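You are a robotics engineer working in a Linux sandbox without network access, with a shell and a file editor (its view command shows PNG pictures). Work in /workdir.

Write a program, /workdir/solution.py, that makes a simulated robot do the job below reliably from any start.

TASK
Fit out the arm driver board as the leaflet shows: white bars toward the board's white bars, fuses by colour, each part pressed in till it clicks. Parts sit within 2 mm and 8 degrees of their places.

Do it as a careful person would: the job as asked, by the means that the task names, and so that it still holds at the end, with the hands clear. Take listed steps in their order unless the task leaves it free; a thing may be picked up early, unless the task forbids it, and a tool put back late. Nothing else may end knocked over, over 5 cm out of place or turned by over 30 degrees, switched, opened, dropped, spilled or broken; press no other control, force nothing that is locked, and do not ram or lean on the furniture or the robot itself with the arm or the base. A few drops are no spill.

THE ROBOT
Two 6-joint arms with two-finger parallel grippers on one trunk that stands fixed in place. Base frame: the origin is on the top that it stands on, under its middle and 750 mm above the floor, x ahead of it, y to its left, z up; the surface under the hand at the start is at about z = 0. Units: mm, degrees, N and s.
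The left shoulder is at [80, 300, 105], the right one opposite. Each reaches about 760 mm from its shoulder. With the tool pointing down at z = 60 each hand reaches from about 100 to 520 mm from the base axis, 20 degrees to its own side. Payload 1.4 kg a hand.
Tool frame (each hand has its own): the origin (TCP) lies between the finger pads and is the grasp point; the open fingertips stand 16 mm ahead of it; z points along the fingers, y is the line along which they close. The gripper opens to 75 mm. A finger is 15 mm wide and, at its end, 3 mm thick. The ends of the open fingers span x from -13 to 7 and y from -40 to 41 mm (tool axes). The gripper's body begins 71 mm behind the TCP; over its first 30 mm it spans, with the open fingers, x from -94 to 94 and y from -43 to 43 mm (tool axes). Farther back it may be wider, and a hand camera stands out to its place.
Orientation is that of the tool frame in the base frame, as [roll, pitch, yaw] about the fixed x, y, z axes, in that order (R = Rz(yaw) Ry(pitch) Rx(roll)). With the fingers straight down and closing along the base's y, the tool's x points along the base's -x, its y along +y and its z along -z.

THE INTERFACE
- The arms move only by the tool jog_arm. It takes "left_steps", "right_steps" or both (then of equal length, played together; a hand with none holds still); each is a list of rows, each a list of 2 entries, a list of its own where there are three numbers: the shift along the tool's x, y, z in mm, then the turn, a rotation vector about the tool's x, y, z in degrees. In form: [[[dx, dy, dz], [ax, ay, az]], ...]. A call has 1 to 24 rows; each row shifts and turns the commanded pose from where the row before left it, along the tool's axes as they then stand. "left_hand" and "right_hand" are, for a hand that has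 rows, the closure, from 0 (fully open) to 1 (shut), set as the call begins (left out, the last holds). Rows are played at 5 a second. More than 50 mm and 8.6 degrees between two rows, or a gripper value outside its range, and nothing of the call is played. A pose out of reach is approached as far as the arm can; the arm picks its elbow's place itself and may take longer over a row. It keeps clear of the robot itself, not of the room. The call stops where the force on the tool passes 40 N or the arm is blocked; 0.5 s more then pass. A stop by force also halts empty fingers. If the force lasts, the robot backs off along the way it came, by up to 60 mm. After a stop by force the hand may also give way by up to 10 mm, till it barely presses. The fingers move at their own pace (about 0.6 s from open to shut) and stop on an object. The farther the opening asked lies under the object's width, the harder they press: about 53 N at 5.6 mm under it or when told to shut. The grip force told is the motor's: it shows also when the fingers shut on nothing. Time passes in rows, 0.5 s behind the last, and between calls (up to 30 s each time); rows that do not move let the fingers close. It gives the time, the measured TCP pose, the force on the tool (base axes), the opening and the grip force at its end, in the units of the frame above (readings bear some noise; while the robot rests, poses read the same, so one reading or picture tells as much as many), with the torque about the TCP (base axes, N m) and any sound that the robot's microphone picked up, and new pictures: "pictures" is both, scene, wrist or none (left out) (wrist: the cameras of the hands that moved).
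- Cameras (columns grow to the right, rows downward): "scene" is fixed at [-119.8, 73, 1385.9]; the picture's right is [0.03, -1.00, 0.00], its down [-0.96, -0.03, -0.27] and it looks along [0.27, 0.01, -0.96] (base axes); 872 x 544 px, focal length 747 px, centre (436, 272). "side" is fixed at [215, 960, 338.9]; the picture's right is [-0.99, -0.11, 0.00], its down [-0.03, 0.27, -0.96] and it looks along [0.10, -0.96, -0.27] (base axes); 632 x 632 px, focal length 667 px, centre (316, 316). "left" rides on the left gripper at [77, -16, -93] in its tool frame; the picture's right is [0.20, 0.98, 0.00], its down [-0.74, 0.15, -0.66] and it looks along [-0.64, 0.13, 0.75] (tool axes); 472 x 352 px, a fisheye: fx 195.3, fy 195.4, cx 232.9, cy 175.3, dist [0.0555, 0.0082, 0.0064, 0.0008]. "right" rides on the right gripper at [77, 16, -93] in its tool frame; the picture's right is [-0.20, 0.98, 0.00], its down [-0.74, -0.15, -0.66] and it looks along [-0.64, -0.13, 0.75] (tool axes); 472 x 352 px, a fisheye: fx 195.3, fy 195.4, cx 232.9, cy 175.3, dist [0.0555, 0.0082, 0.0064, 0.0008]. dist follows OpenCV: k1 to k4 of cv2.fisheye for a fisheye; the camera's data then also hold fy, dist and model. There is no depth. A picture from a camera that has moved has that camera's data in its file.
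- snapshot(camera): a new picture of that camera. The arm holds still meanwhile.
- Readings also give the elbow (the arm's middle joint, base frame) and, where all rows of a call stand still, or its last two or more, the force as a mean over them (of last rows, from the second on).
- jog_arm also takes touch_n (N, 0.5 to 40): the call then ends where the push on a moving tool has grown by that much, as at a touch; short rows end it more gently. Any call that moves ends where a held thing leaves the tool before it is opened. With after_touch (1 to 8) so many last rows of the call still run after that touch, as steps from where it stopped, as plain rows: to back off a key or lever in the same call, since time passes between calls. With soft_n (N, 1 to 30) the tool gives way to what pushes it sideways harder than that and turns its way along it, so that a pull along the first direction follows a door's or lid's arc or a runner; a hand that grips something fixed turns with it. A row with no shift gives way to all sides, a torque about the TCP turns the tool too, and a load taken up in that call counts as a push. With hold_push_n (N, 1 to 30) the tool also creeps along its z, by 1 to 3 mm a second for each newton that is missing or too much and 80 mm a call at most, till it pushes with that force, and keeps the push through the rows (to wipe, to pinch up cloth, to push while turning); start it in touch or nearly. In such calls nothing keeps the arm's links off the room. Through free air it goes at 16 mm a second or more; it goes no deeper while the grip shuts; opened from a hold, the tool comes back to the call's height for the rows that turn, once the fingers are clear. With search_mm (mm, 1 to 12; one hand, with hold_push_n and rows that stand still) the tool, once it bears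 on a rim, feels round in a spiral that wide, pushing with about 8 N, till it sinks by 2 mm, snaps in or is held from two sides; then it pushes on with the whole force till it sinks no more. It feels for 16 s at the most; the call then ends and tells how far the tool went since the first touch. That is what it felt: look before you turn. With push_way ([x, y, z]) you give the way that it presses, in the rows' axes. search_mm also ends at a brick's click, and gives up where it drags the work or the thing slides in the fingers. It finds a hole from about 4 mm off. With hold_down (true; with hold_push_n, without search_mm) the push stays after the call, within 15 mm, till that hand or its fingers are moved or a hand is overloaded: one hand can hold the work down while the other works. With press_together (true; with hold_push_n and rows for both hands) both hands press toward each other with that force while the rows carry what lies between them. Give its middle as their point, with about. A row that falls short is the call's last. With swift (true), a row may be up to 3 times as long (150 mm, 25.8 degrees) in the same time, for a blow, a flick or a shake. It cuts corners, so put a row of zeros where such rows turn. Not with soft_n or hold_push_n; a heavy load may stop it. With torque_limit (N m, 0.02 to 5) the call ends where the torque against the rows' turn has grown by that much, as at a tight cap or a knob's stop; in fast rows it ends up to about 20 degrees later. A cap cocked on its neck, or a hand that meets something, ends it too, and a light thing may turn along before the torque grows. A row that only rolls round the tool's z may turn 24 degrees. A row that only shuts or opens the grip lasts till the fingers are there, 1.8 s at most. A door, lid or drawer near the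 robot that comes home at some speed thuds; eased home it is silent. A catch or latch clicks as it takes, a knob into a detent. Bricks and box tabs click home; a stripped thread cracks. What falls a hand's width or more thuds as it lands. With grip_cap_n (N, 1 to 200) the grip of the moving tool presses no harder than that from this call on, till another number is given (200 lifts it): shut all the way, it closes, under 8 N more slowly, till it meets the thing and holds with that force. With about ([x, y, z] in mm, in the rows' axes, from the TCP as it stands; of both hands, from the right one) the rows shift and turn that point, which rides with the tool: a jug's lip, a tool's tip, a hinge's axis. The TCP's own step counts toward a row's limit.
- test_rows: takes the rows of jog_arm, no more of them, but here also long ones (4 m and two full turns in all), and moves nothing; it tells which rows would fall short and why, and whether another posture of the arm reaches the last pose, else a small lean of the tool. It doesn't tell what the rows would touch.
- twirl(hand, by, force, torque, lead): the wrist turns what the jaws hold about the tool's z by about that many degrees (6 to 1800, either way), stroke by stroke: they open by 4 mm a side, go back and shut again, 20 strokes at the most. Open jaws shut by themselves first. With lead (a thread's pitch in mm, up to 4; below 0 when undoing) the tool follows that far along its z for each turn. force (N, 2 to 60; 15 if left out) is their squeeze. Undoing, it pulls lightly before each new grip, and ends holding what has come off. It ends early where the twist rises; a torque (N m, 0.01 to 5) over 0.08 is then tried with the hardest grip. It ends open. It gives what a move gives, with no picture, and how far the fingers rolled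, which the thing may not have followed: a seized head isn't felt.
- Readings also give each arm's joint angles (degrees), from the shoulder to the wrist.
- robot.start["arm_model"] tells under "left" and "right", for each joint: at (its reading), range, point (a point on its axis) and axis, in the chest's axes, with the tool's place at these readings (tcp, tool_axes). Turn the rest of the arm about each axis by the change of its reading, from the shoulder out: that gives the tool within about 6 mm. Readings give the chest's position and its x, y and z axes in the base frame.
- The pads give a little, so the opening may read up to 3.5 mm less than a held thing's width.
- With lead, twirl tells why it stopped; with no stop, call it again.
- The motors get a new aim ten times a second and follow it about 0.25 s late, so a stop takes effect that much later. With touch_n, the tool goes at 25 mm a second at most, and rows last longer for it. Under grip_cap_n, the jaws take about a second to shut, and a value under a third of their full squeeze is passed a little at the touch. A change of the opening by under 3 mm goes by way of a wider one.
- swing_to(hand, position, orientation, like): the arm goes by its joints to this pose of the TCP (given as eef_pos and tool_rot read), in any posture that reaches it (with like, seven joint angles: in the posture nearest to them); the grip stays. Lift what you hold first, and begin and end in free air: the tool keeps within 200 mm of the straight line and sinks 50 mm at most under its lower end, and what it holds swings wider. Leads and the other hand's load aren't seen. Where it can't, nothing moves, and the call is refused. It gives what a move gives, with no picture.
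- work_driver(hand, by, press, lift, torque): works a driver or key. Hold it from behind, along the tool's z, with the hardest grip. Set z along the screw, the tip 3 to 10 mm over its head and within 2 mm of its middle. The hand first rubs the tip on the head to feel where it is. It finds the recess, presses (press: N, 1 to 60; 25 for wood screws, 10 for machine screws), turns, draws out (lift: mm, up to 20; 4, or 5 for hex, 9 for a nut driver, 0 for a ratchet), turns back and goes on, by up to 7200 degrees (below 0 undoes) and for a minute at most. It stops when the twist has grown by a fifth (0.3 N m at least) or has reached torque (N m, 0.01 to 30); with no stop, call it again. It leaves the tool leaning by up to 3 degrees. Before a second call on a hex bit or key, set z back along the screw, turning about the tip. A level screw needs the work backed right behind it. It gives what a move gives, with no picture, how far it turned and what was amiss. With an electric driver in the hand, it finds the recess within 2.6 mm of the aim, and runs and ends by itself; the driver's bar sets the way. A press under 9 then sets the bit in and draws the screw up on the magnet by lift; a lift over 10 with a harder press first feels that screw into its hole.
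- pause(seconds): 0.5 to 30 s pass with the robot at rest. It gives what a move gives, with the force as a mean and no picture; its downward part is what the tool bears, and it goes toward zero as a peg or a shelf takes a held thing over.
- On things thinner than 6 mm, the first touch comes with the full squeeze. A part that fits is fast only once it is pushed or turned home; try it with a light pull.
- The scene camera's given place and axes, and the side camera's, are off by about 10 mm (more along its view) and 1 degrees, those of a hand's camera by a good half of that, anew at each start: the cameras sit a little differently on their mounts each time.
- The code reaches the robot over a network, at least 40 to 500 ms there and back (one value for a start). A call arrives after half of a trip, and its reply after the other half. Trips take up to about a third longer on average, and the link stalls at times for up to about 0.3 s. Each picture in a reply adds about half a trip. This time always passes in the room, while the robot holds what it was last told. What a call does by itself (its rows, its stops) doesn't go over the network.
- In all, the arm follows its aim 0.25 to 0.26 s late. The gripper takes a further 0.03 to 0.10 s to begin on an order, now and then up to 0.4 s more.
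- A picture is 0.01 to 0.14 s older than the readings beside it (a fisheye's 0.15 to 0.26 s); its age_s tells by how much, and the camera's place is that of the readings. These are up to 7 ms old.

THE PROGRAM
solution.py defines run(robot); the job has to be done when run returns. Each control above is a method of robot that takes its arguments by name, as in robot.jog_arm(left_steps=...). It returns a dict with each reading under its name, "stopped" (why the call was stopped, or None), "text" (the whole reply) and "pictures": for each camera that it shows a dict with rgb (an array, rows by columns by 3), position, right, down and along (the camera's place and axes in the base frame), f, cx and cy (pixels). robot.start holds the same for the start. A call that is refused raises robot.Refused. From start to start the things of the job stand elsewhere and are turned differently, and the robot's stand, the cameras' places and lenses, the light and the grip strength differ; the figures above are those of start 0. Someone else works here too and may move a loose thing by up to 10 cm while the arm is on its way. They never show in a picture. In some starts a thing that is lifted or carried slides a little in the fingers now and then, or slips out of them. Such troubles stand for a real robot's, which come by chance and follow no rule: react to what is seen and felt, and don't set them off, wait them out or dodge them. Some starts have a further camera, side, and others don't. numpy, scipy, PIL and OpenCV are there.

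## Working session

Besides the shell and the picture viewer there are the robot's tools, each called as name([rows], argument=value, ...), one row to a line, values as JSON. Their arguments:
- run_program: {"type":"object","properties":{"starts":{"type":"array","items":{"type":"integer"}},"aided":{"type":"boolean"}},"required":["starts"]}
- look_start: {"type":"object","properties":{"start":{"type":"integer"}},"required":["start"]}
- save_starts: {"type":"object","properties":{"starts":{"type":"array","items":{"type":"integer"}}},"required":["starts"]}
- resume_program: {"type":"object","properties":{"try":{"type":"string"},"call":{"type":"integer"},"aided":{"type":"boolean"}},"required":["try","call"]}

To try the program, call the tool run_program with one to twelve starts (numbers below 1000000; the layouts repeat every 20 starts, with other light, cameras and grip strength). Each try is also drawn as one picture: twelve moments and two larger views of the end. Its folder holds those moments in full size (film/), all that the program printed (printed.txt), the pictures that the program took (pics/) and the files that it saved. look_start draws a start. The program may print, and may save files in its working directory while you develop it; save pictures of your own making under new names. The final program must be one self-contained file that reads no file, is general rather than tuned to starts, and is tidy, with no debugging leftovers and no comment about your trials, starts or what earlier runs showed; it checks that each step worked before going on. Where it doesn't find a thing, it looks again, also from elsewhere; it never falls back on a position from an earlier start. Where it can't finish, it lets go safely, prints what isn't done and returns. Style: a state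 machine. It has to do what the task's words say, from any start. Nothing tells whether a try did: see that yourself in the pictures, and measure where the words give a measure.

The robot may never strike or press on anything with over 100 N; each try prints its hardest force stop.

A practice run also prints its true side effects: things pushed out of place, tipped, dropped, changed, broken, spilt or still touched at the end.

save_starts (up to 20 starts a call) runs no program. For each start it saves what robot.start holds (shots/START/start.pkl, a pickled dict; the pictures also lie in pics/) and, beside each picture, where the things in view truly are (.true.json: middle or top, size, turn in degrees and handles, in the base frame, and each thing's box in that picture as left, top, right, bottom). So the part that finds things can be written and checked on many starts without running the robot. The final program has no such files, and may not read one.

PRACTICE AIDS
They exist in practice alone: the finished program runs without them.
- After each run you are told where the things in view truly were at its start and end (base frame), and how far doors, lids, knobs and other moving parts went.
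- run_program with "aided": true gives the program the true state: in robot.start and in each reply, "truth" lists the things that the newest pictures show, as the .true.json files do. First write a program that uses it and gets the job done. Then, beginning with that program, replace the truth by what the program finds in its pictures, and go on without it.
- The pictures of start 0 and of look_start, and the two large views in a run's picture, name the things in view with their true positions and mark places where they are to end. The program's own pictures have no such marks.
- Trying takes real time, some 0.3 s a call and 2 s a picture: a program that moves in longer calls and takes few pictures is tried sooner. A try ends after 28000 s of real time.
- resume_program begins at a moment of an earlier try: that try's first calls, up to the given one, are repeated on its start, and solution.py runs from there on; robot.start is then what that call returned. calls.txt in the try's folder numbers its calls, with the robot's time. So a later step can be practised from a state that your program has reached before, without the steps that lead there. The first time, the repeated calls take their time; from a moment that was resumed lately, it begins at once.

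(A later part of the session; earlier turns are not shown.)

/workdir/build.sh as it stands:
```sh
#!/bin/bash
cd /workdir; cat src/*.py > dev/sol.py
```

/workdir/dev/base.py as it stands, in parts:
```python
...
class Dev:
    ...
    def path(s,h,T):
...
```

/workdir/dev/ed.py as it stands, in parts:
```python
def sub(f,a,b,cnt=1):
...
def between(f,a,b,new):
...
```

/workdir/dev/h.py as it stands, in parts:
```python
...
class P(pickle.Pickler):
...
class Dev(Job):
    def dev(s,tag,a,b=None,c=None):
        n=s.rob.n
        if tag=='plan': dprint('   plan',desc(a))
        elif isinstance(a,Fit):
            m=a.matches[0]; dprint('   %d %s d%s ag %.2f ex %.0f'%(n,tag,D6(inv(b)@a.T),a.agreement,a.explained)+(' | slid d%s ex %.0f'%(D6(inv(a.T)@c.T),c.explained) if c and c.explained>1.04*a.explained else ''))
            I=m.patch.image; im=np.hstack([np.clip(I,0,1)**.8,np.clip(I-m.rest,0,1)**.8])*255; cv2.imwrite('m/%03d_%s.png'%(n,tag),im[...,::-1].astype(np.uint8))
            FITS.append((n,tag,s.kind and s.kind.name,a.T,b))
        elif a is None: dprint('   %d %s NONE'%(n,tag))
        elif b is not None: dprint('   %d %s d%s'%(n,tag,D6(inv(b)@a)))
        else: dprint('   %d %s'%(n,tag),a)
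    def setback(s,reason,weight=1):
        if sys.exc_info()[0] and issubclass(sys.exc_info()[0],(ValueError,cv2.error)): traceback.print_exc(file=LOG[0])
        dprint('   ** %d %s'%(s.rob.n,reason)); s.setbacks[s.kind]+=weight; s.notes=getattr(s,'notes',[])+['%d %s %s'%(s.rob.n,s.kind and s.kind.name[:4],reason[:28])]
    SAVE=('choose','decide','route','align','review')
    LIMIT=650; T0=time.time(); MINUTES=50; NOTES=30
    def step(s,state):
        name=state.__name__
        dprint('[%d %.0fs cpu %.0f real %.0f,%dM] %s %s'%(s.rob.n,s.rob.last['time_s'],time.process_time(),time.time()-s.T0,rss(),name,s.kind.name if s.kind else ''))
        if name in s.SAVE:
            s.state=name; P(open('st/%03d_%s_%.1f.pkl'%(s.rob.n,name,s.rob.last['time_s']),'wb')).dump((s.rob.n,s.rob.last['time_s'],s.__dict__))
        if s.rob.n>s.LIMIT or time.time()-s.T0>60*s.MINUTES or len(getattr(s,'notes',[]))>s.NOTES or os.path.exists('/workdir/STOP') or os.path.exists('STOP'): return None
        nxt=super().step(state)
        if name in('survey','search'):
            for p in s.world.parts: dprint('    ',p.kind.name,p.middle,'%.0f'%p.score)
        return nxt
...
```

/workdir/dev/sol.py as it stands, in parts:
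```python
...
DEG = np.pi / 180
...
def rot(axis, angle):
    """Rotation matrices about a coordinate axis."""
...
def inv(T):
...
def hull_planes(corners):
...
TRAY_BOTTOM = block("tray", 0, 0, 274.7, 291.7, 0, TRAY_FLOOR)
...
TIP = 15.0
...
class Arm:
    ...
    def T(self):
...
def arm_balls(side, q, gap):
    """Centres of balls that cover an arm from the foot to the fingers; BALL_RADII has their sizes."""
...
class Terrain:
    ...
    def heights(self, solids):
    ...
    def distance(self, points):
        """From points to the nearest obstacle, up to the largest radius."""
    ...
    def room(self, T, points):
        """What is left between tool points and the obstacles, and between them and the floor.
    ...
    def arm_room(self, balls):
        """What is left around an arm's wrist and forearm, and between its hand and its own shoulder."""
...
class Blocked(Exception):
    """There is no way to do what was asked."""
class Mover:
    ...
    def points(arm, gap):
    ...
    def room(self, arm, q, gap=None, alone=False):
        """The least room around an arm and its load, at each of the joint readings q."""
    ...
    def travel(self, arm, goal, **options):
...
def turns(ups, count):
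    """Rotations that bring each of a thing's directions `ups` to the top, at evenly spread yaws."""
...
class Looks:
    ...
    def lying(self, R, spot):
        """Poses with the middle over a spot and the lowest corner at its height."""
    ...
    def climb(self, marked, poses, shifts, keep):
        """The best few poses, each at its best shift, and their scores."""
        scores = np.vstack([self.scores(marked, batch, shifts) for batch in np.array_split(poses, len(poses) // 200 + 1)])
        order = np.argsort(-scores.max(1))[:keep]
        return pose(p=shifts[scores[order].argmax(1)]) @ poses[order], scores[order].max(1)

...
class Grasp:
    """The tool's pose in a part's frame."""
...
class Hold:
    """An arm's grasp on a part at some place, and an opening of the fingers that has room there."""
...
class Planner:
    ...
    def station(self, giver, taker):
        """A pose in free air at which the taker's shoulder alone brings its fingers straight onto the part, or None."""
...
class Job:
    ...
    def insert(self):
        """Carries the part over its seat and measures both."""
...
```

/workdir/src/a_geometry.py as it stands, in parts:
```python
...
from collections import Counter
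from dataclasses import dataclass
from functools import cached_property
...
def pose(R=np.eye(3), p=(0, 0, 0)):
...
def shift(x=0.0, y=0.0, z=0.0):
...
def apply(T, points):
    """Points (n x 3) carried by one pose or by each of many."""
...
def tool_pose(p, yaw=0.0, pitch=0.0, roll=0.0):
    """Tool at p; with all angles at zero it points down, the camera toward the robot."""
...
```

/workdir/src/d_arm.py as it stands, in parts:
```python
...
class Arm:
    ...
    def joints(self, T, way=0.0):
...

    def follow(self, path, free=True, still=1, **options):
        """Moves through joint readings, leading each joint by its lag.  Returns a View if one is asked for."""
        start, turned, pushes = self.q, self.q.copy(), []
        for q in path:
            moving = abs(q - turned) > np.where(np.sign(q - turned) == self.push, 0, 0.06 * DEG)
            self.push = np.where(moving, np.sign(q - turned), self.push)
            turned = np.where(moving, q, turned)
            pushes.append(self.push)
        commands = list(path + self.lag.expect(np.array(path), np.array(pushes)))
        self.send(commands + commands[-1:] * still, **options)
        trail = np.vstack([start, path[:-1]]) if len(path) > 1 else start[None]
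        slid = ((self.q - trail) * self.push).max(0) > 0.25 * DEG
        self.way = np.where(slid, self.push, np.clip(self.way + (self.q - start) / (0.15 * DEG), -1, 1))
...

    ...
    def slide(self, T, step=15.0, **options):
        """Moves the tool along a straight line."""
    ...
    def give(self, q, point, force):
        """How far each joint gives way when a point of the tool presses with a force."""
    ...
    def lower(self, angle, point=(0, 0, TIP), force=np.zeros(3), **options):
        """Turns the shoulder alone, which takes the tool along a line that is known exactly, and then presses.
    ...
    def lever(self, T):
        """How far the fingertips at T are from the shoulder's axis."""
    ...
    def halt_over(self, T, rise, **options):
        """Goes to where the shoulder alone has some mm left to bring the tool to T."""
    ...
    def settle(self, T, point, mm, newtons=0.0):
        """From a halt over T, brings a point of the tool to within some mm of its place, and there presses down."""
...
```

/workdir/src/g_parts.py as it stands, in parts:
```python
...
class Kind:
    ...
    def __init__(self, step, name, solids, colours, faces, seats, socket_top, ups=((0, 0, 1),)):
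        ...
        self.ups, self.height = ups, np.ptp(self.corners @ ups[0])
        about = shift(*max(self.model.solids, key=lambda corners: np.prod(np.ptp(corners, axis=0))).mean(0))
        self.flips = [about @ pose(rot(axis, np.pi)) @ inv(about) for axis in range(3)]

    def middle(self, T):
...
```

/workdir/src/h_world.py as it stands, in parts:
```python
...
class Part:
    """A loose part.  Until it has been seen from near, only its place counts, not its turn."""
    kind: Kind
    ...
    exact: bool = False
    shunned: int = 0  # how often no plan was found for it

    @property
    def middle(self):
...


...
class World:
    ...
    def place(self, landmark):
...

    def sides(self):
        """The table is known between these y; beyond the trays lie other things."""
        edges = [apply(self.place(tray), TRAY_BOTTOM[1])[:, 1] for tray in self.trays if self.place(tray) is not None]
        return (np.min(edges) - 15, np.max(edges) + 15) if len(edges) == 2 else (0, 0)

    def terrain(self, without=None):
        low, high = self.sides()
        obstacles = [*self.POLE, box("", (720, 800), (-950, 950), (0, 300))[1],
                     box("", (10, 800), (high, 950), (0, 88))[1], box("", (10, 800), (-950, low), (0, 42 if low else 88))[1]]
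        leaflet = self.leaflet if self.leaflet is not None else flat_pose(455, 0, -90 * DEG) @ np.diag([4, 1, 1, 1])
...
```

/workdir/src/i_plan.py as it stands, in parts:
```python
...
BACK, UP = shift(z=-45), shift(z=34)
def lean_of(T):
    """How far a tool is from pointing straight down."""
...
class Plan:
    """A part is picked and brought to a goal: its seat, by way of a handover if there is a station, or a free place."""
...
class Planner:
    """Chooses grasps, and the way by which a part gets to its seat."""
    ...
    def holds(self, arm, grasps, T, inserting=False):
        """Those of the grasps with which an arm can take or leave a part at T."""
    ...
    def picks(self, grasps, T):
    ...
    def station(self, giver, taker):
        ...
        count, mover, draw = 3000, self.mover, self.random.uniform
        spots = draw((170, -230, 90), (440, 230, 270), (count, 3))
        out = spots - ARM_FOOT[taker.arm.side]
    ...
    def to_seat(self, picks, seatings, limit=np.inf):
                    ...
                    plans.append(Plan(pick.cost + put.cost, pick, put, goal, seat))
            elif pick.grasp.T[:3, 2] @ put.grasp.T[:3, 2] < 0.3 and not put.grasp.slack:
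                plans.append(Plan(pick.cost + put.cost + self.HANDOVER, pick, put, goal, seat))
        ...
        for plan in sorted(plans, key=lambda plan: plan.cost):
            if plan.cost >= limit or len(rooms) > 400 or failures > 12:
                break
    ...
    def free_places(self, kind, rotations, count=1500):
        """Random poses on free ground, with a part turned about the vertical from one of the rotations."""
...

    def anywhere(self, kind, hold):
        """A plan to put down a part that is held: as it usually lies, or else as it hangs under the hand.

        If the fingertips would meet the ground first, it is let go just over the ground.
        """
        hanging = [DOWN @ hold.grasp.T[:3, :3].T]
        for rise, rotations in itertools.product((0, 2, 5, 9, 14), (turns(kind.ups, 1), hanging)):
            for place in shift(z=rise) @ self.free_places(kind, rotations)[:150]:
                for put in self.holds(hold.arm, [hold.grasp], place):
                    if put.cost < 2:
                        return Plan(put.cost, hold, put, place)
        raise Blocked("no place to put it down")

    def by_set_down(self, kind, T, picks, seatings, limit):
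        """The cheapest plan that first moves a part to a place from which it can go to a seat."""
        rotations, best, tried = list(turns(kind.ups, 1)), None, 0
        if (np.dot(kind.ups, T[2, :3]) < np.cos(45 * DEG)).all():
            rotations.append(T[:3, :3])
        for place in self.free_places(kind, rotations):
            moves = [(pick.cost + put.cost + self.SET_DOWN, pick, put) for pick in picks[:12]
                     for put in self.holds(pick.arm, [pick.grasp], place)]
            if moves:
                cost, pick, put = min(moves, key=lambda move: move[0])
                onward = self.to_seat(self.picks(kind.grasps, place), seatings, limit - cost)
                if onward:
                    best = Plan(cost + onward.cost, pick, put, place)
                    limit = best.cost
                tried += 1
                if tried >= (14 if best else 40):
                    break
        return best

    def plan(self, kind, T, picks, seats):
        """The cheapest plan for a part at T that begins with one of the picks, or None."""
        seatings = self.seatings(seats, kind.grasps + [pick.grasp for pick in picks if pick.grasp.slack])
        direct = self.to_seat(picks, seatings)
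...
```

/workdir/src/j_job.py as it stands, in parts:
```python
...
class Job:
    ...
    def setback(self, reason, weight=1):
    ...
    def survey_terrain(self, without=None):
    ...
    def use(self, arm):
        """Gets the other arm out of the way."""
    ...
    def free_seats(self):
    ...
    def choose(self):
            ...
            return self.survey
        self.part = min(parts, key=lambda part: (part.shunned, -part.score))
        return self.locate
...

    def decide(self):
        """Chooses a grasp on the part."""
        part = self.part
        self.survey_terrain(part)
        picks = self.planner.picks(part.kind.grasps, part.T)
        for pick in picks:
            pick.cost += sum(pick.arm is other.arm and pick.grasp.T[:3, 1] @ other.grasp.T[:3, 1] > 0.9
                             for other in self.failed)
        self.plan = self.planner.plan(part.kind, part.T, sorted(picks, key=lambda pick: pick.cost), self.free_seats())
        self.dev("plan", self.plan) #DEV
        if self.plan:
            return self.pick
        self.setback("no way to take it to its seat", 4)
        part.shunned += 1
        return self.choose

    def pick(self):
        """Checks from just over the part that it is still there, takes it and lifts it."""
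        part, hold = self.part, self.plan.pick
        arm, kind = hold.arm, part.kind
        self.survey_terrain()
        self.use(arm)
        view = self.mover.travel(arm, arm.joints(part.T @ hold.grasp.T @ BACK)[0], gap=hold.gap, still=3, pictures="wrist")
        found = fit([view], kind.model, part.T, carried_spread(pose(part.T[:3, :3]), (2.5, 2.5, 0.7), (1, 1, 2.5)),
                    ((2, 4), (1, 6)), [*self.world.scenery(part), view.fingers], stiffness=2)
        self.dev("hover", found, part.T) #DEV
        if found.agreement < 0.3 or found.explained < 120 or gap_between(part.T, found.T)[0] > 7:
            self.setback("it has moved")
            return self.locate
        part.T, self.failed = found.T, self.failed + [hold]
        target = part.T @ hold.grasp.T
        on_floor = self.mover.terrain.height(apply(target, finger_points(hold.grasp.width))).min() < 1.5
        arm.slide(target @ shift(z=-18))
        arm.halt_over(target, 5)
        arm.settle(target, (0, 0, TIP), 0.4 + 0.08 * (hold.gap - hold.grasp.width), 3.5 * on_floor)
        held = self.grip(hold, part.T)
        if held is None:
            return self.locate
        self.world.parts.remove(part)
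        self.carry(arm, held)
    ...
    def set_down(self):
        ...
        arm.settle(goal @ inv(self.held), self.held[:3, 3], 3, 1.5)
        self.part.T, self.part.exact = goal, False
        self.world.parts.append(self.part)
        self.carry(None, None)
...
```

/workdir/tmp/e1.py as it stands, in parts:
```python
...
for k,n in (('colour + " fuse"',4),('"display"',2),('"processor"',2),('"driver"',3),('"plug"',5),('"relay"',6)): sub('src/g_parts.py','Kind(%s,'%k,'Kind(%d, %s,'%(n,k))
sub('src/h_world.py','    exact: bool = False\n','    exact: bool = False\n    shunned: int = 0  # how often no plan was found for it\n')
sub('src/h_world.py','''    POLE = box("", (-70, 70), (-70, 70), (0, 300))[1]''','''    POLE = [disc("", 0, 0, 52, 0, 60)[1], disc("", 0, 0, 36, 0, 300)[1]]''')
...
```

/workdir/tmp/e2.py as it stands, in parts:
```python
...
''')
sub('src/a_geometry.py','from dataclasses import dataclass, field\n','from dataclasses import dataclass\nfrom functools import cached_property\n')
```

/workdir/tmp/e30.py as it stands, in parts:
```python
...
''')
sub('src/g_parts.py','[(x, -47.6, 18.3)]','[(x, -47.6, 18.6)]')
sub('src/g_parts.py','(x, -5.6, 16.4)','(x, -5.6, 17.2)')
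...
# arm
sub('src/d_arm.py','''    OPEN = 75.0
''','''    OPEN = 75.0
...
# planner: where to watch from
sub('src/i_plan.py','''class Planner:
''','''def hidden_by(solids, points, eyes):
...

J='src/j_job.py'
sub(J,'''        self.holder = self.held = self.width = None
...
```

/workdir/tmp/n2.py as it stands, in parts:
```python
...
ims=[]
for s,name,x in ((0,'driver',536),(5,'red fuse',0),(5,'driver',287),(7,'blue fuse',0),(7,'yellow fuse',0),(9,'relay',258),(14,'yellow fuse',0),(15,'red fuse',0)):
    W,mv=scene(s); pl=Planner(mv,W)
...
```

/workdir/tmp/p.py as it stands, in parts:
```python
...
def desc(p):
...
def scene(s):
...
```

View /workdir/tmp/s.png

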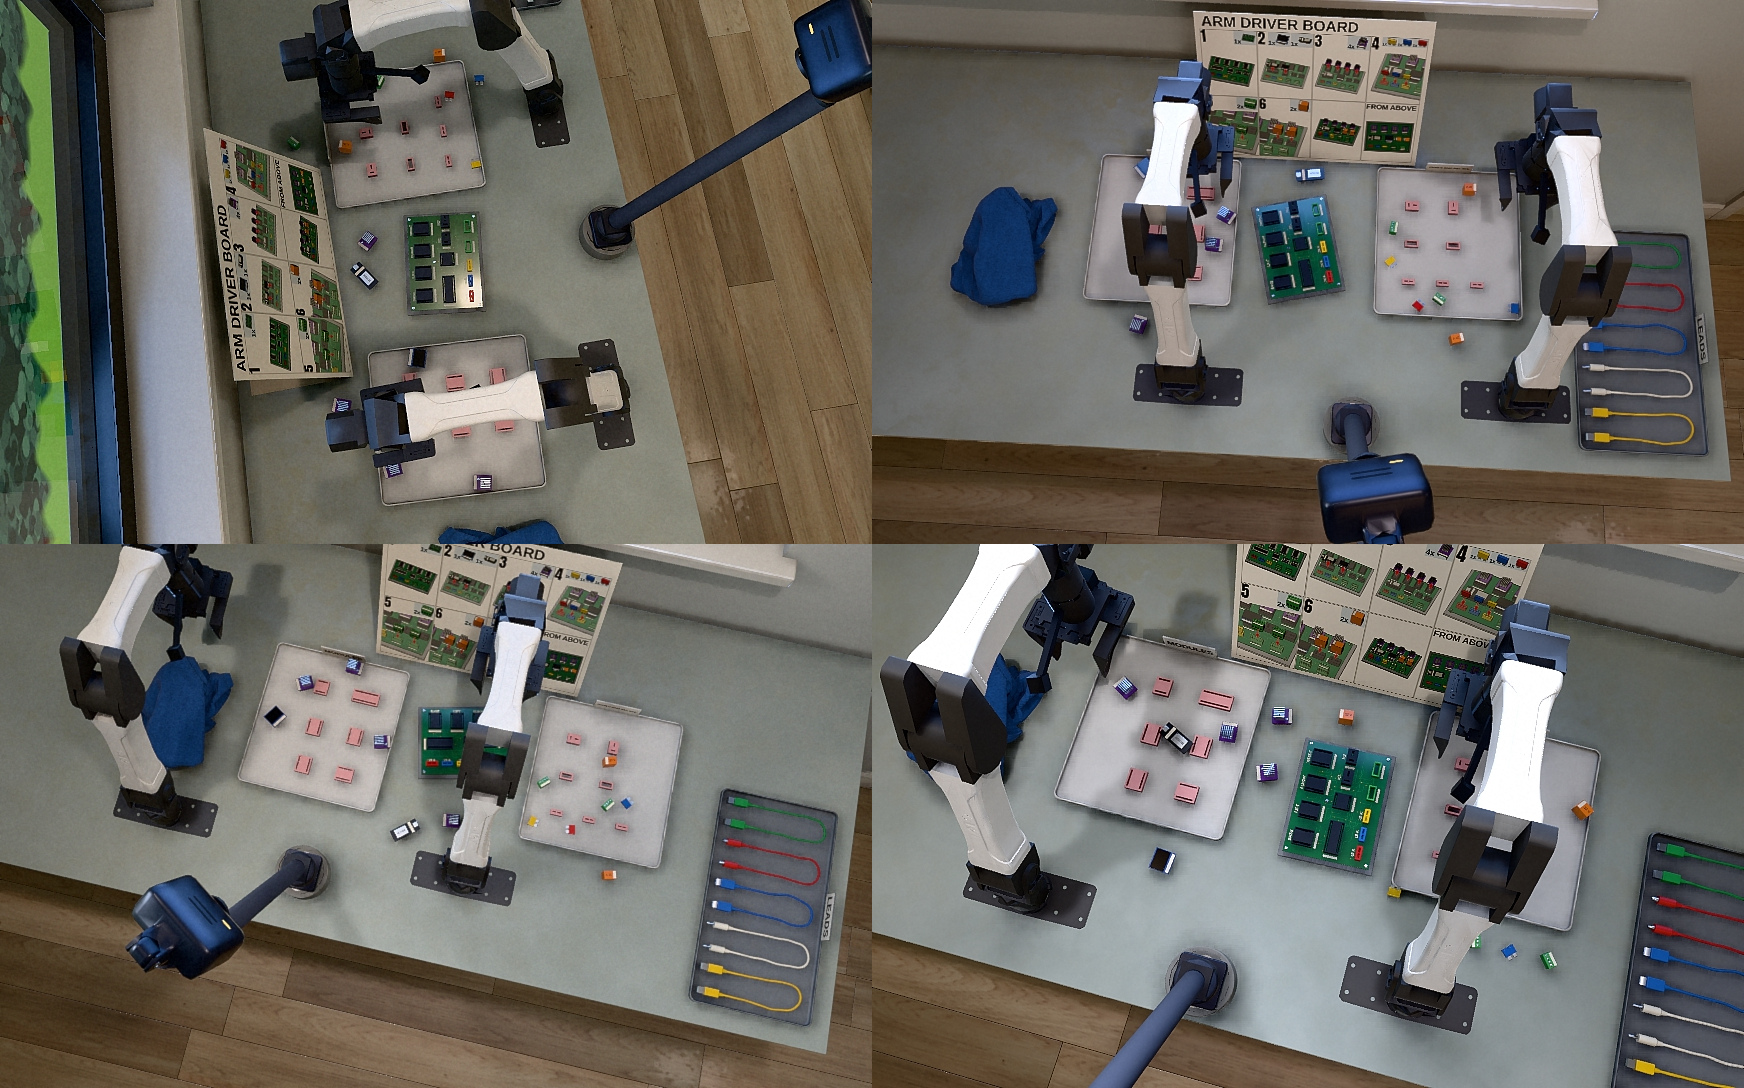

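```bash
cd /workdir && PYTHONPATH=dev python3 - <<'E'
from ed import *
f='src/h_world.py'
between(f,'''    def sides(self):''','''    def terrain(self''','''    def sides(self):
        """The table is known between these y; beyond the trays and the parts lie other things."""
        edges = [apply(self.place(tray), TRAY_BOTTOM[1])[:, 1] for tray in self.trays if self.place(tray) is not None]
        if len(edges) < 2:
            return 0, 0
        edges = np.hstack(edges + [part.middle[1] + (-30, 30) for part in self.parts if part.exact])
        return edges.min() - 15, edges.max() + 15

''')
f='src/g_parts.py'
sub(f,'''        about = shift(*max(self.model.solids, key=lambda corners: np.prod(np.ptp(corners, axis=0))).mean(0))
        self.flips = [about @ pose(rot(axis, np.pi)) @ inv(about) for axis in range(3)]
''','''        self.core = max(self.model.solids, key=lambda corners: np.prod(np.ptp(corners, axis=0))).mean(0)
        self.flips = [shift(*self.core) @ pose(rot(axis, np.pi)) @ shift(*-self.core) for axis in range(3)]
''')
f='src/i_plan.py'
sub(f,'''spots = draw((170, -230, 90), (440, 230, 270), (count, 3))''','''spots = draw((150, -230, 90), (440, 230, 270 if giver.grasp.T[:3, 2] @ taker.grasp.T[:3, 2] > -0.1 else 400), (count, 3))''')
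sub(f,'''            rotations.append(T[:3, :3])
''','''            rotations.append(T[:3, :3])
        if (np.dot(kind.ups, T[2, :3]) < np.cos(115 * DEG)).all():
            rotations[0:1] = turns([(1, 0, 0), (-1, 0, 0), (0, 1, 0), (0, -1, 0)], 1)
''')
E
./build.sh; cat > tmp/n3.py <<'E'
import sys; sys.path.insert(0,'/workdir/tmp')
from p import *
W,mv=scene(int(sys.argv[1])); pl=Planner(mv,W); W.parts=[]; mv.terrain=W.terrain()
rng=np.random.default_rng(int(sys.argv[1]))
def rests(k):
    H=ConvexHull(k.corners); out=[]
    for eq in hull_planes(k.corners):
        n=eq[:3]; on=k.corners[abs(k.corners@n+eq[3])<0.3]
        R=turns([-n],1)[0]; xy=(on@R.T)[:,:2]; c=(R@k.core)[:2]
        if len(on)<3: continue
        d=cv2.pointPolygonTest(cv2.convexHull((xy*100).astype(np.int32)),tuple(c*100),True)/100
        h=-(k.core@n+eq[3])
        if d>0.15*h and all((-n)@o<0.95 for o in out): out.append(-n)
    return out
for k in W.kinds:
    if k.name not in sys.argv[2:]: continue
    for up in rests(k):
        res=[]
        for y in (150,-150):
            R=rot(2,rng.uniform(0,6.28))@turns([up],1)[0]; T=k.looks.lying(R[None],np.array([170.,y,0]))[0]
            t0=time.time(); picks=pl.picks(k.grasps,T); P=pl.plan(k,T,picks,[s for s in W.seats if s.kind is k][:1])
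            res.append('%d %s %.0fs'%(len(picks),'N' if P is None else ('H' if P.station is not None else 'S' if P.seat else 'D')+'%.0f'%P.cost,time.time()-t0))
        print(k.name,up.round(1),res,flush=True)
E
export OMP_NUM_THREADS=1 OPENBLAS_NUM_THREADS=1; (python3 tmp/n3.py 9 display processor "red fuse" > tmp/pa.txt 2>&1 &) ; python3 tmp/n3.py 9 driver plug relay; sleep 15; cat tmp/pa.txt
```

```text
driver [ 1.   0.  -0.3] ['14 H4 0s', '24 H4 0s']
driver [-0.  0.  1.] ['60 S1 0s', '96 S1 1s']
driver [ 0.  0. -1.] ['46 N 10s', '28 N 10s']
driver [ 0.  -1.  -0.3] ['26 H4 0s', '10 H4 0s']
driver [-1.  -0.  -0.3] ['28 D7 2s', '22 H4 0s']
plug [1. 0. 0.] ['52 D8 17s', '43 H7 29s']
plug [ 0.  0. -1.] ['78 N 18s', '68 N 19s']
plug [-0.  1. -0.] ['32 H5 1s', '53 H4 1s']
plug [0. 0. 1.] ['66 S1 0s', '69 S0 0s']
plug [-0. -1.  0.] ['43 H4 1s', '51 H4 1s']
plug [-1.  0.  0.] ['22 H7 35s', '39 H6 1s']
relay [1. 0. 0.] ['76 H4 1s', '75 D6 12s']
relay [-0.  1. -0.] ['62 H4 1s', '22 H4 0s']
relay [-0.  0. -1.] ['106 N 23s', '109 N 23s']
relay [-0. -1.  0.] ['54 H4 1s', '56 H4 1s']
relay [-1.  0.  0.] ['34 H4 1s', '44 H5 1s']
display [ 0.8 -0.   0.5] ['10 D5 3s', '20 S3 0s']
display [0.  0.9 0.4] ['10 H4 0s', '29 H4 0s']
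display [-0. -0.  1.] ['44 S0 0s', '28 S0 0s']
display [-0. -0. -1.] ['7 N 10s', '13 N 12s']
display [ 0.  -0.9  0.4] ['10 H5 0s', '10 H5 0s']
display [-0.8 -0.   0.5] ['26 S2 0s', '20 S3 0s']
processor [ 0.9 -0.   0.3] ['79 H6 1s', '67 S4 1s']
processor [ 0.  0. -1.] ['30 N 17s', '25 N 14s']
processor [0.  1.  0.2] ['20 H5 0s', '24 H4 0s']
processor [-0. -0.  1.] ['56 S2 0s', '75 S1 0s']
processor [ 0.  -1.   0.2] ['24 D9 2s', '26 H5 1s']
processor [-0.9 -0.   0.3] ['65 H5 1s', '68 H5 1s']
red fuse [ 1. -0.  0.] ['0 N 0s', '0 N 0s']
red fuse [ 0.  0. -1.] ['0 N 0s', '0 N 0s']
red fuse [0.  1.  0.1] ['35 H5 0s', '38 H4 1s']
red fuse [ 0.  -1.   0.1] ['35 H5 1s', '38 H4 1s']
red fuse [-1. -0.  0.] ['2 N 1s', '0 N 0s']
```

```bash
cd /workdir && cat > tmp/n4.py <<'E'
import sys; sys.path.insert(0,'/workdir/tmp')
from p import *
W,mv=scene(9); pl=Planner(mv,W); W.parts=[]; mv.terrain=W.terrain()
L,Rr=mv.arms
for ang in (90,105,120,135,150,165,180):
    row=[]
    for sgn in (1,-1):
      for roll in (0,90,180,270):
        t=Hold(Rr,Grasp(shift(z=-14),16),25,0); g=Hold(L,Grasp(pose(rot(2,roll*DEG)@rot(1,sgn*ang*DEG))@shift(z=-14),16),25,0)
        t0=time.time(); s=pl.station(g,t); row.append('-' if s is None else str(s[:3,3].round().astype(int)))
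    print(ang,row,'%.2f'%(time.time()-t0))
E
export OMP_NUM_THREADS=1 OPENBLAS_NUM_THREADS=1; python3 tmp/n4.py
```

```text
90 ['-', '[199 -69 171]', '-', '[254 -86 204]', '-', '[ 242 -112  143]', '[ 207 -134  249]', '[196 -48 126]'] 0.03
105 ['-', '-', '-', '-', '[ 343 -149  218]', '[ 298 -219  214]', '[ 310 -153  203]', '[223 -80 164]'] 0.02
120 ['-', '-', '-', '-', '[ 280 -150  253]', '[ 265 -170  198]', '[ 252 -114  235]', '[172 -70 301]'] 0.01
135 ['-', '-', '-', '-', '-', '-', '-', '-'] 0.01
150 ['-', '-', '-', '-', '-', '-', '-', '-'] 0.01
165 ['-', '-', '-', '-', '-', '-', '-', '-'] 0.01
180 ['-', '-', '-', '-', '-', '-', '-', '-'] 0.01
```

```bash
cd /workdir && PYTHONPATH=dev python3 - <<'E'
from ed import *
f='src/i_plan.py'
sub(f,'''        if (np.dot(kind.ups, T[2, :3]) < np.cos(115 * DEG)).all():
            rotations[0:1] = turns([(1, 0, 0), (-1, 0, 0), (0, 1, 0), (0, -1, 0)], 1)
''','')
sub(f,'''elif pick.grasp.T[:3, 2] @ put.grasp.T[:3, 2] < 0.3 and''','''elif -0.6 < pick.grasp.T[:3, 2] @ put.grasp.T[:3, 2] < 0.3 and''')
sub(f,'len(rooms) > 400 or failures > 12','len(rooms) > 400 or failures > 40')
between(f,'''    def anywhere(self''','''    def by_set_down''','''    def anywhere(self, kind, hold):
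        """A plan to put down a part that is held, as nearly as can be the way it usually lies.

        If the fingertips would meet the ground first, it is let go just over the ground.
        """
        tools = tool_pose((0, 0, 0), 0, *self.random.uniform((-46, -35), (46, 35), (400, 2)).T * DEG)
        tilts = tools[:, :3, :3] @ hold.grasp.T[:3, :3].T
        tilts = tilts[np.argsort(-(tilts[:, 2] @ np.transpose(kind.ups)).max(1))]
        for rotations, rises in ((turns(kind.ups, 1), (0, 3, 6)), (tilts[:30], (0, 3)), (tilts[:100], (0, 4)), (tilts, (0, 7, 14))):
            for rise in rises:
                for place in shift(z=rise) @ self.free_places(kind, rotations)[:100]:
                    for put in self.holds(hold.arm, [hold.grasp], place):
                        if put.cost - hold.grasp.cost < 2:
                            return Plan(put.cost, hold, put, place)
        raise Blocked("no place to put it down")

    def drag(self, part):
        """An arm, a pose of its shut fingertips on a part, and a shift that takes the part toward free ground."""
        count, terrain, draw = 400, self.mover.terrain, self.random.uniform
        heights, (x, y, _) = apply(part.T, part.kind.corners)[:, 2], apply(part.T, [part.kind.core])[0]
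        starts = tool_pose((x, y, heights.max()), *draw((-180, -30, -20), (180, 30, 20), (count, 3)).T * DEG) @ shift(z=-TIP)
        ways, options = rot(2, draw(-np.pi, np.pi, count))[..., 0] * 24, []
        gains = np.mean([np.minimum(terrain.distance((x, y, heights.min() + 2) + share * ways), 30) for share in (0.3, 0.6, 1)], 0)
        for arm in self.mover.arms:
            tools = np.array([starts @ BACK, starts, pose(p=ways) @ starts])
            q, margins = arm.joints(tools)
            for i in np.flatnonzero(margins.min(0) > 0.06):
                own = terrain.arm_room(arm_balls(arm.side, q[:, i], 0))
                if own.min() > 4 and terrain.room(tools[:, i], self.mover.points(arm, 0))[0].min() > -0.6:
                    options.append((gains[i] + 0.1 * min(own[2], 40) - 8 * lean_of(starts[i]), arm, starts[i], ways[i]))
        if not options:
            raise Blocked("no way to get at it")
        return max(options, key=lambda option: option[0])[1:]

''')
f='src/d_arm.py'
sub(f,'''    def follow(self, path, free=True, still=1, **options):''','''    def follow(self, path, free=True, still=1, lead=0.0, **options):''')
sub(f,'''commands = list(path + self.lag.expect''','''commands = list(path + lead + self.lag.expect''')
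f='src/h_world.py'
sub(f,'''    shunned: int = 0  # how often no plan was found for it''','''    misses: int = 0  # how often the fingers have failed to get it where it lies''')
f='src/j_job.py'
sub(f,'(part.shunned, -part.score)','(part.misses, -part.score)')
between(f,'''    def decide(self):''','''    def pick(self):''','''    def decide(self):
        """Chooses a grasp on the part.  If none leads to its seat, the part is first tipped or dragged."""
        part, planner = self.part, self.planner
        self.survey_terrain(part)
        picks = planner.picks(part.kind.grasps, part.T)
        if not picks and part.misses < 2:
            picks = planner.picks([replace(grasp, slack=1) for grasp in part.kind.grasps], part.T)
        if not picks or part.misses > 3:
            return self.drag
        for pick in picks:
            pick.cost += sum(pick.arm is other.arm and pick.grasp.T[:3, 1] @ other.grasp.T[:3, 1] > 0.9
                             for other in self.failed)
        self.plan = planner.plan(part.kind, part.T, sorted(picks, key=lambda pick: pick.cost), self.free_seats())
        if not self.plan:
            self.setback("no way to its seat as it lies", 2)
            pick = min(picks, key=lambda pick: pick.cost - 4 * min(lean_of(part.T @ pick.grasp.T), 0.55))
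            self.plan = planner.anywhere(part.kind, pick)
        self.dev("plan", self.plan) #DEV
        return self.pick

    def drag(self):
        """Draws the part a little way with the shut fingertips on its top."""
        part, tip = self.part, (0, 0, TIP)
        self.setback("it cannot be taken where it lies", 2)
        part.misses = 0
        arm, start, way = self.planner.drag(part)
        self.survey_terrain()
        self.use(arm)
        self.mover.travel(arm, arm.joints(start @ BACK)[0], gap=0, still=3)
        arm.slide(start @ shift(z=-18))
        arm.halt_over(start, 5)
        arm.settle(start, tip, 1, 3)
        arm.slide(shift(*way) @ arm.T, 4, free=False, still=2, lead=arm.give(arm.q, tip, way / 16 - (0, 0, 3)))
        arm.lower(-10 / arm.lever(arm.T))
        arm.slide(UP @ arm.T, free=False)
        part.T, part.exact = shift(*way / 2) @ part.T, False
        return self.locate

''')
sub(f,'''        part.T, self.failed = found.T, self.failed + [hold]
''','''        part.T, part.misses, self.failed = found.T, part.misses + 1, self.failed + [hold]
''')
sub(f,'''        self.part.T, self.part.exact = goal, False
''','''        self.part = Part(self.kind, goal, self.part.score)
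''')
sub('src/a_geometry.py','from dataclasses import dataclass','from dataclasses import dataclass, replace')
E
./build.sh; cat > tmp/n5.py <<'E'
import sys; sys.path.insert(0,'/workdir/tmp')
from p import *
for s,name,x in ((5,'red fuse',0),(5,'driver',287),(7,'blue fuse',0),(7,'yellow fuse',0),(9,'relay',258),(14,'yellow fuse',0),(15,'red fuse',0)):
    W,mv=scene(s); pl=Planner(mv,W)
    p=min([p for p in W.parts if p.kind.name==name],key=lambda p:abs(p.middle[0]-x)); W.parts=[q for q in W.parts if q.kind.step>=p.kind.step]; ter=mv.terrain=W.terrain(p)
    t0=time.time(); picks=pl.picks(p.kind.grasps,p.T) or pl.picks([replace(g,slack=1) for g in p.kind.grasps],p.T)
    P=pl.plan(p.kind,p.T,picks,[x for x in W.seats if x.kind is p.kind]); print(s,name,len(picks),desc(P),'%.0fs'%(time.time()-t0))
    if picks and not P:
        pick=min(picks,key=lambda pick:pick.cost-4*min(lean_of(p.T@pick.grasp.T),0.55)); P=pl.anywhere(p.kind,pick); print('  tumble',desc(P),np.arccos(P.goal[2,2])/DEG,'%.0fs'%(time.time()-t0))
    t0=time.time(); a,st,way=pl.drag(p); print('  drag',a.side,'%.0f'%(lean_of(st)/DEG),way,'%.1fs'%(time.time()-t0))
E
export OMP_NUM_THREADS=1 OPENBLAS_NUM_THREADS=1; sed -i 's/        res=\[\]/        if up[2]>-.9: continue\n        res=[]/' tmp/n3.py; (python3 tmp/n3.py 9 display processor driver plug relay > tmp/pa.txt 2>&1 &) ; python3 tmp/n5.py; sleep 60; cat tmp/pa.txt
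```

```text
5 red fuse 9 8.9 down[174. -56.] | r w18 g12 c1.7 | r w18 g12 c0.4 4s
  drag right 7 [-19.51 -13.97   0.  ] 0.1s
5 driver 27 7.7 hand[ 241. -135.  224.] | l w33 g12 c1.0 | r w16 g7 c2.1 8s
  drag left 8 [23.78 -3.25  0.  ] 0.2s
7 blue fuse 2 11.0 down[177. -19.] | r w19 g12 c3.0 | r w19 g12 c1.2 6s
display [-0. -0. -1.] ['8 N 10s', '13 N 11s']
processor [ 0.  0. -1.] ['24 D10 7s', '24 H8 15s']
driver [ 0.  0. -1.] ['46 H8 9s', '28 H8 9s']Traceback (most recent call last):
  File "/workdir/tmp/n5.py", line 10, in <module>
    t0=time.time(); a,st,way=pl.drag(p); print('  drag',a.side,'%.0f'%(lean_of(st)/DEG),way,'%.1fs'%(time.time()-t0))
                             ~~~~~~~^^^
  File "/workdir/dev/sol.py", line 2069, in drag
    raise Blocked("no way to get at it")
sol.Blocked: no way to get at it
```

```bash
cd /workdir && export OMP_NUM_THREADS=1 OPENBLAS_NUM_THREADS=1; sed -i "s/(5,'red fuse',0),(5,'driver',287),(7,'blue fuse',0),//" tmp/n5.py; python3 tmp/n5.py; sleep 30; cat tmp/pa.txt
```

```text
7 yellow fuse 0 NONE 0s
  drag right 6 [-22.74   7.69   0.  ] 0.1s
9 relay 66 0.6 seat | r w22 g12 c0.4 | r w22 g7 c0.2 1s
  drag right 4 [ 17.19 -16.75   0.  ] 0.1s
14 yellow fuse 0 NONE 0s
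  drag right 6 [-23.94  -1.72   0.  ] 0.1s
15 red fuse 16 7.2 hand[169.  26. 211.] | r w18 g12 c2.7 | l w4 g7 c0.7 1s
  drag right 4 [23.79  3.19  0.  ] 0.2s
display [-0. -0. -1.] ['8 N 10s', '13 N 11s']
processor [ 0.  0. -1.] ['24 D10 7s', '24 H8 15s']
driver [ 0.  0. -1.] ['46 H8 9s', '28 H8 9s']
plug [ 0.  0. -1.] ['50 N 18s', '49 N 17s']
```

```bash
cd /workdir && export OMP_NUM_THREADS=1 OPENBLAS_NUM_THREADS=1; sed -i 's|len(poses) // 200 + 1|len(poses) // 40 + 1|' src/f_find.py; ./build.sh; time python3 tmp/m1.py | tail -2; sed -i 's/LIMIT=650; T0=time.time(); MINUTES=50; NOTES=30/LIMIT=800; T0=time.time(); MINUTES=62; NOTES=32/' dev/h.py; cat solution.py; python3 - <<'E'
import ast,builtins,re
src=open('/workdir/dev/sol.py').read(); t=ast.parse(src)
# crude undefined-name / attribute check
defined=set(dir(builtins))|{n.id for n in ast.walk(t) if isinstance(n,ast.Name) and isinstance(n.ctx,ast.Store)}|{n.name for n in ast.walk(t) if isinstance(n,(ast.FunctionDef,ast.ClassDef))}|{a.arg for n in ast.walk(t) if isinstance(n,ast.arguments) for a in n.args+n.kwonlyargs+[x for x in (n.vararg,n.kwarg) if x]}|{(a.asname or a.name).split('.')[0] for n in ast.walk(t) if isinstance(n,(ast.Import,ast.ImportFrom)) for a in n.names}
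print({n.id for n in ast.walk(t) if isinstance(n,ast.Name)}-defined)
attrs={n.attr for n in ast.walk(t) if isinstance(n,ast.Attribute) and isinstance(n.ctx,ast.Store)}|defined
print({ast.unparse(n) for n in ast.walk(t) if isinstance(n,ast.Attribute) and n.attr not in attrs and re.fullmatch(r'(self|arm|world|part|planner|mover|taker|giver|holder|watcher|terrain|kind)(\.(mover|world|planner|holder|plan|ear|lag|terrain))*',ast.unparse(n.value))})
used={n.attr for n in ast.walk(t) if isinstance(n,ast.Attribute)}|{n.id for n in ast.walk(t) if isinstance(n,ast.Name) and isinstance(n.ctx,ast.Load)}
print('unused',{n.name for n in ast.walk(t) if isinstance(n,ast.FunctionDef)}-used)
E
```

```text
sharp 213 shared 48 peak 212
spot 273 shared 51 peak 337
import sys
sys.path.insert(0,'/workdir/dev')
from h import run
{'trouble', 'dprint'}
{'self.dev'}
unused {'__init__'}
real	0m28.234s
user	0m28.041s
sys	0m0.188s
```

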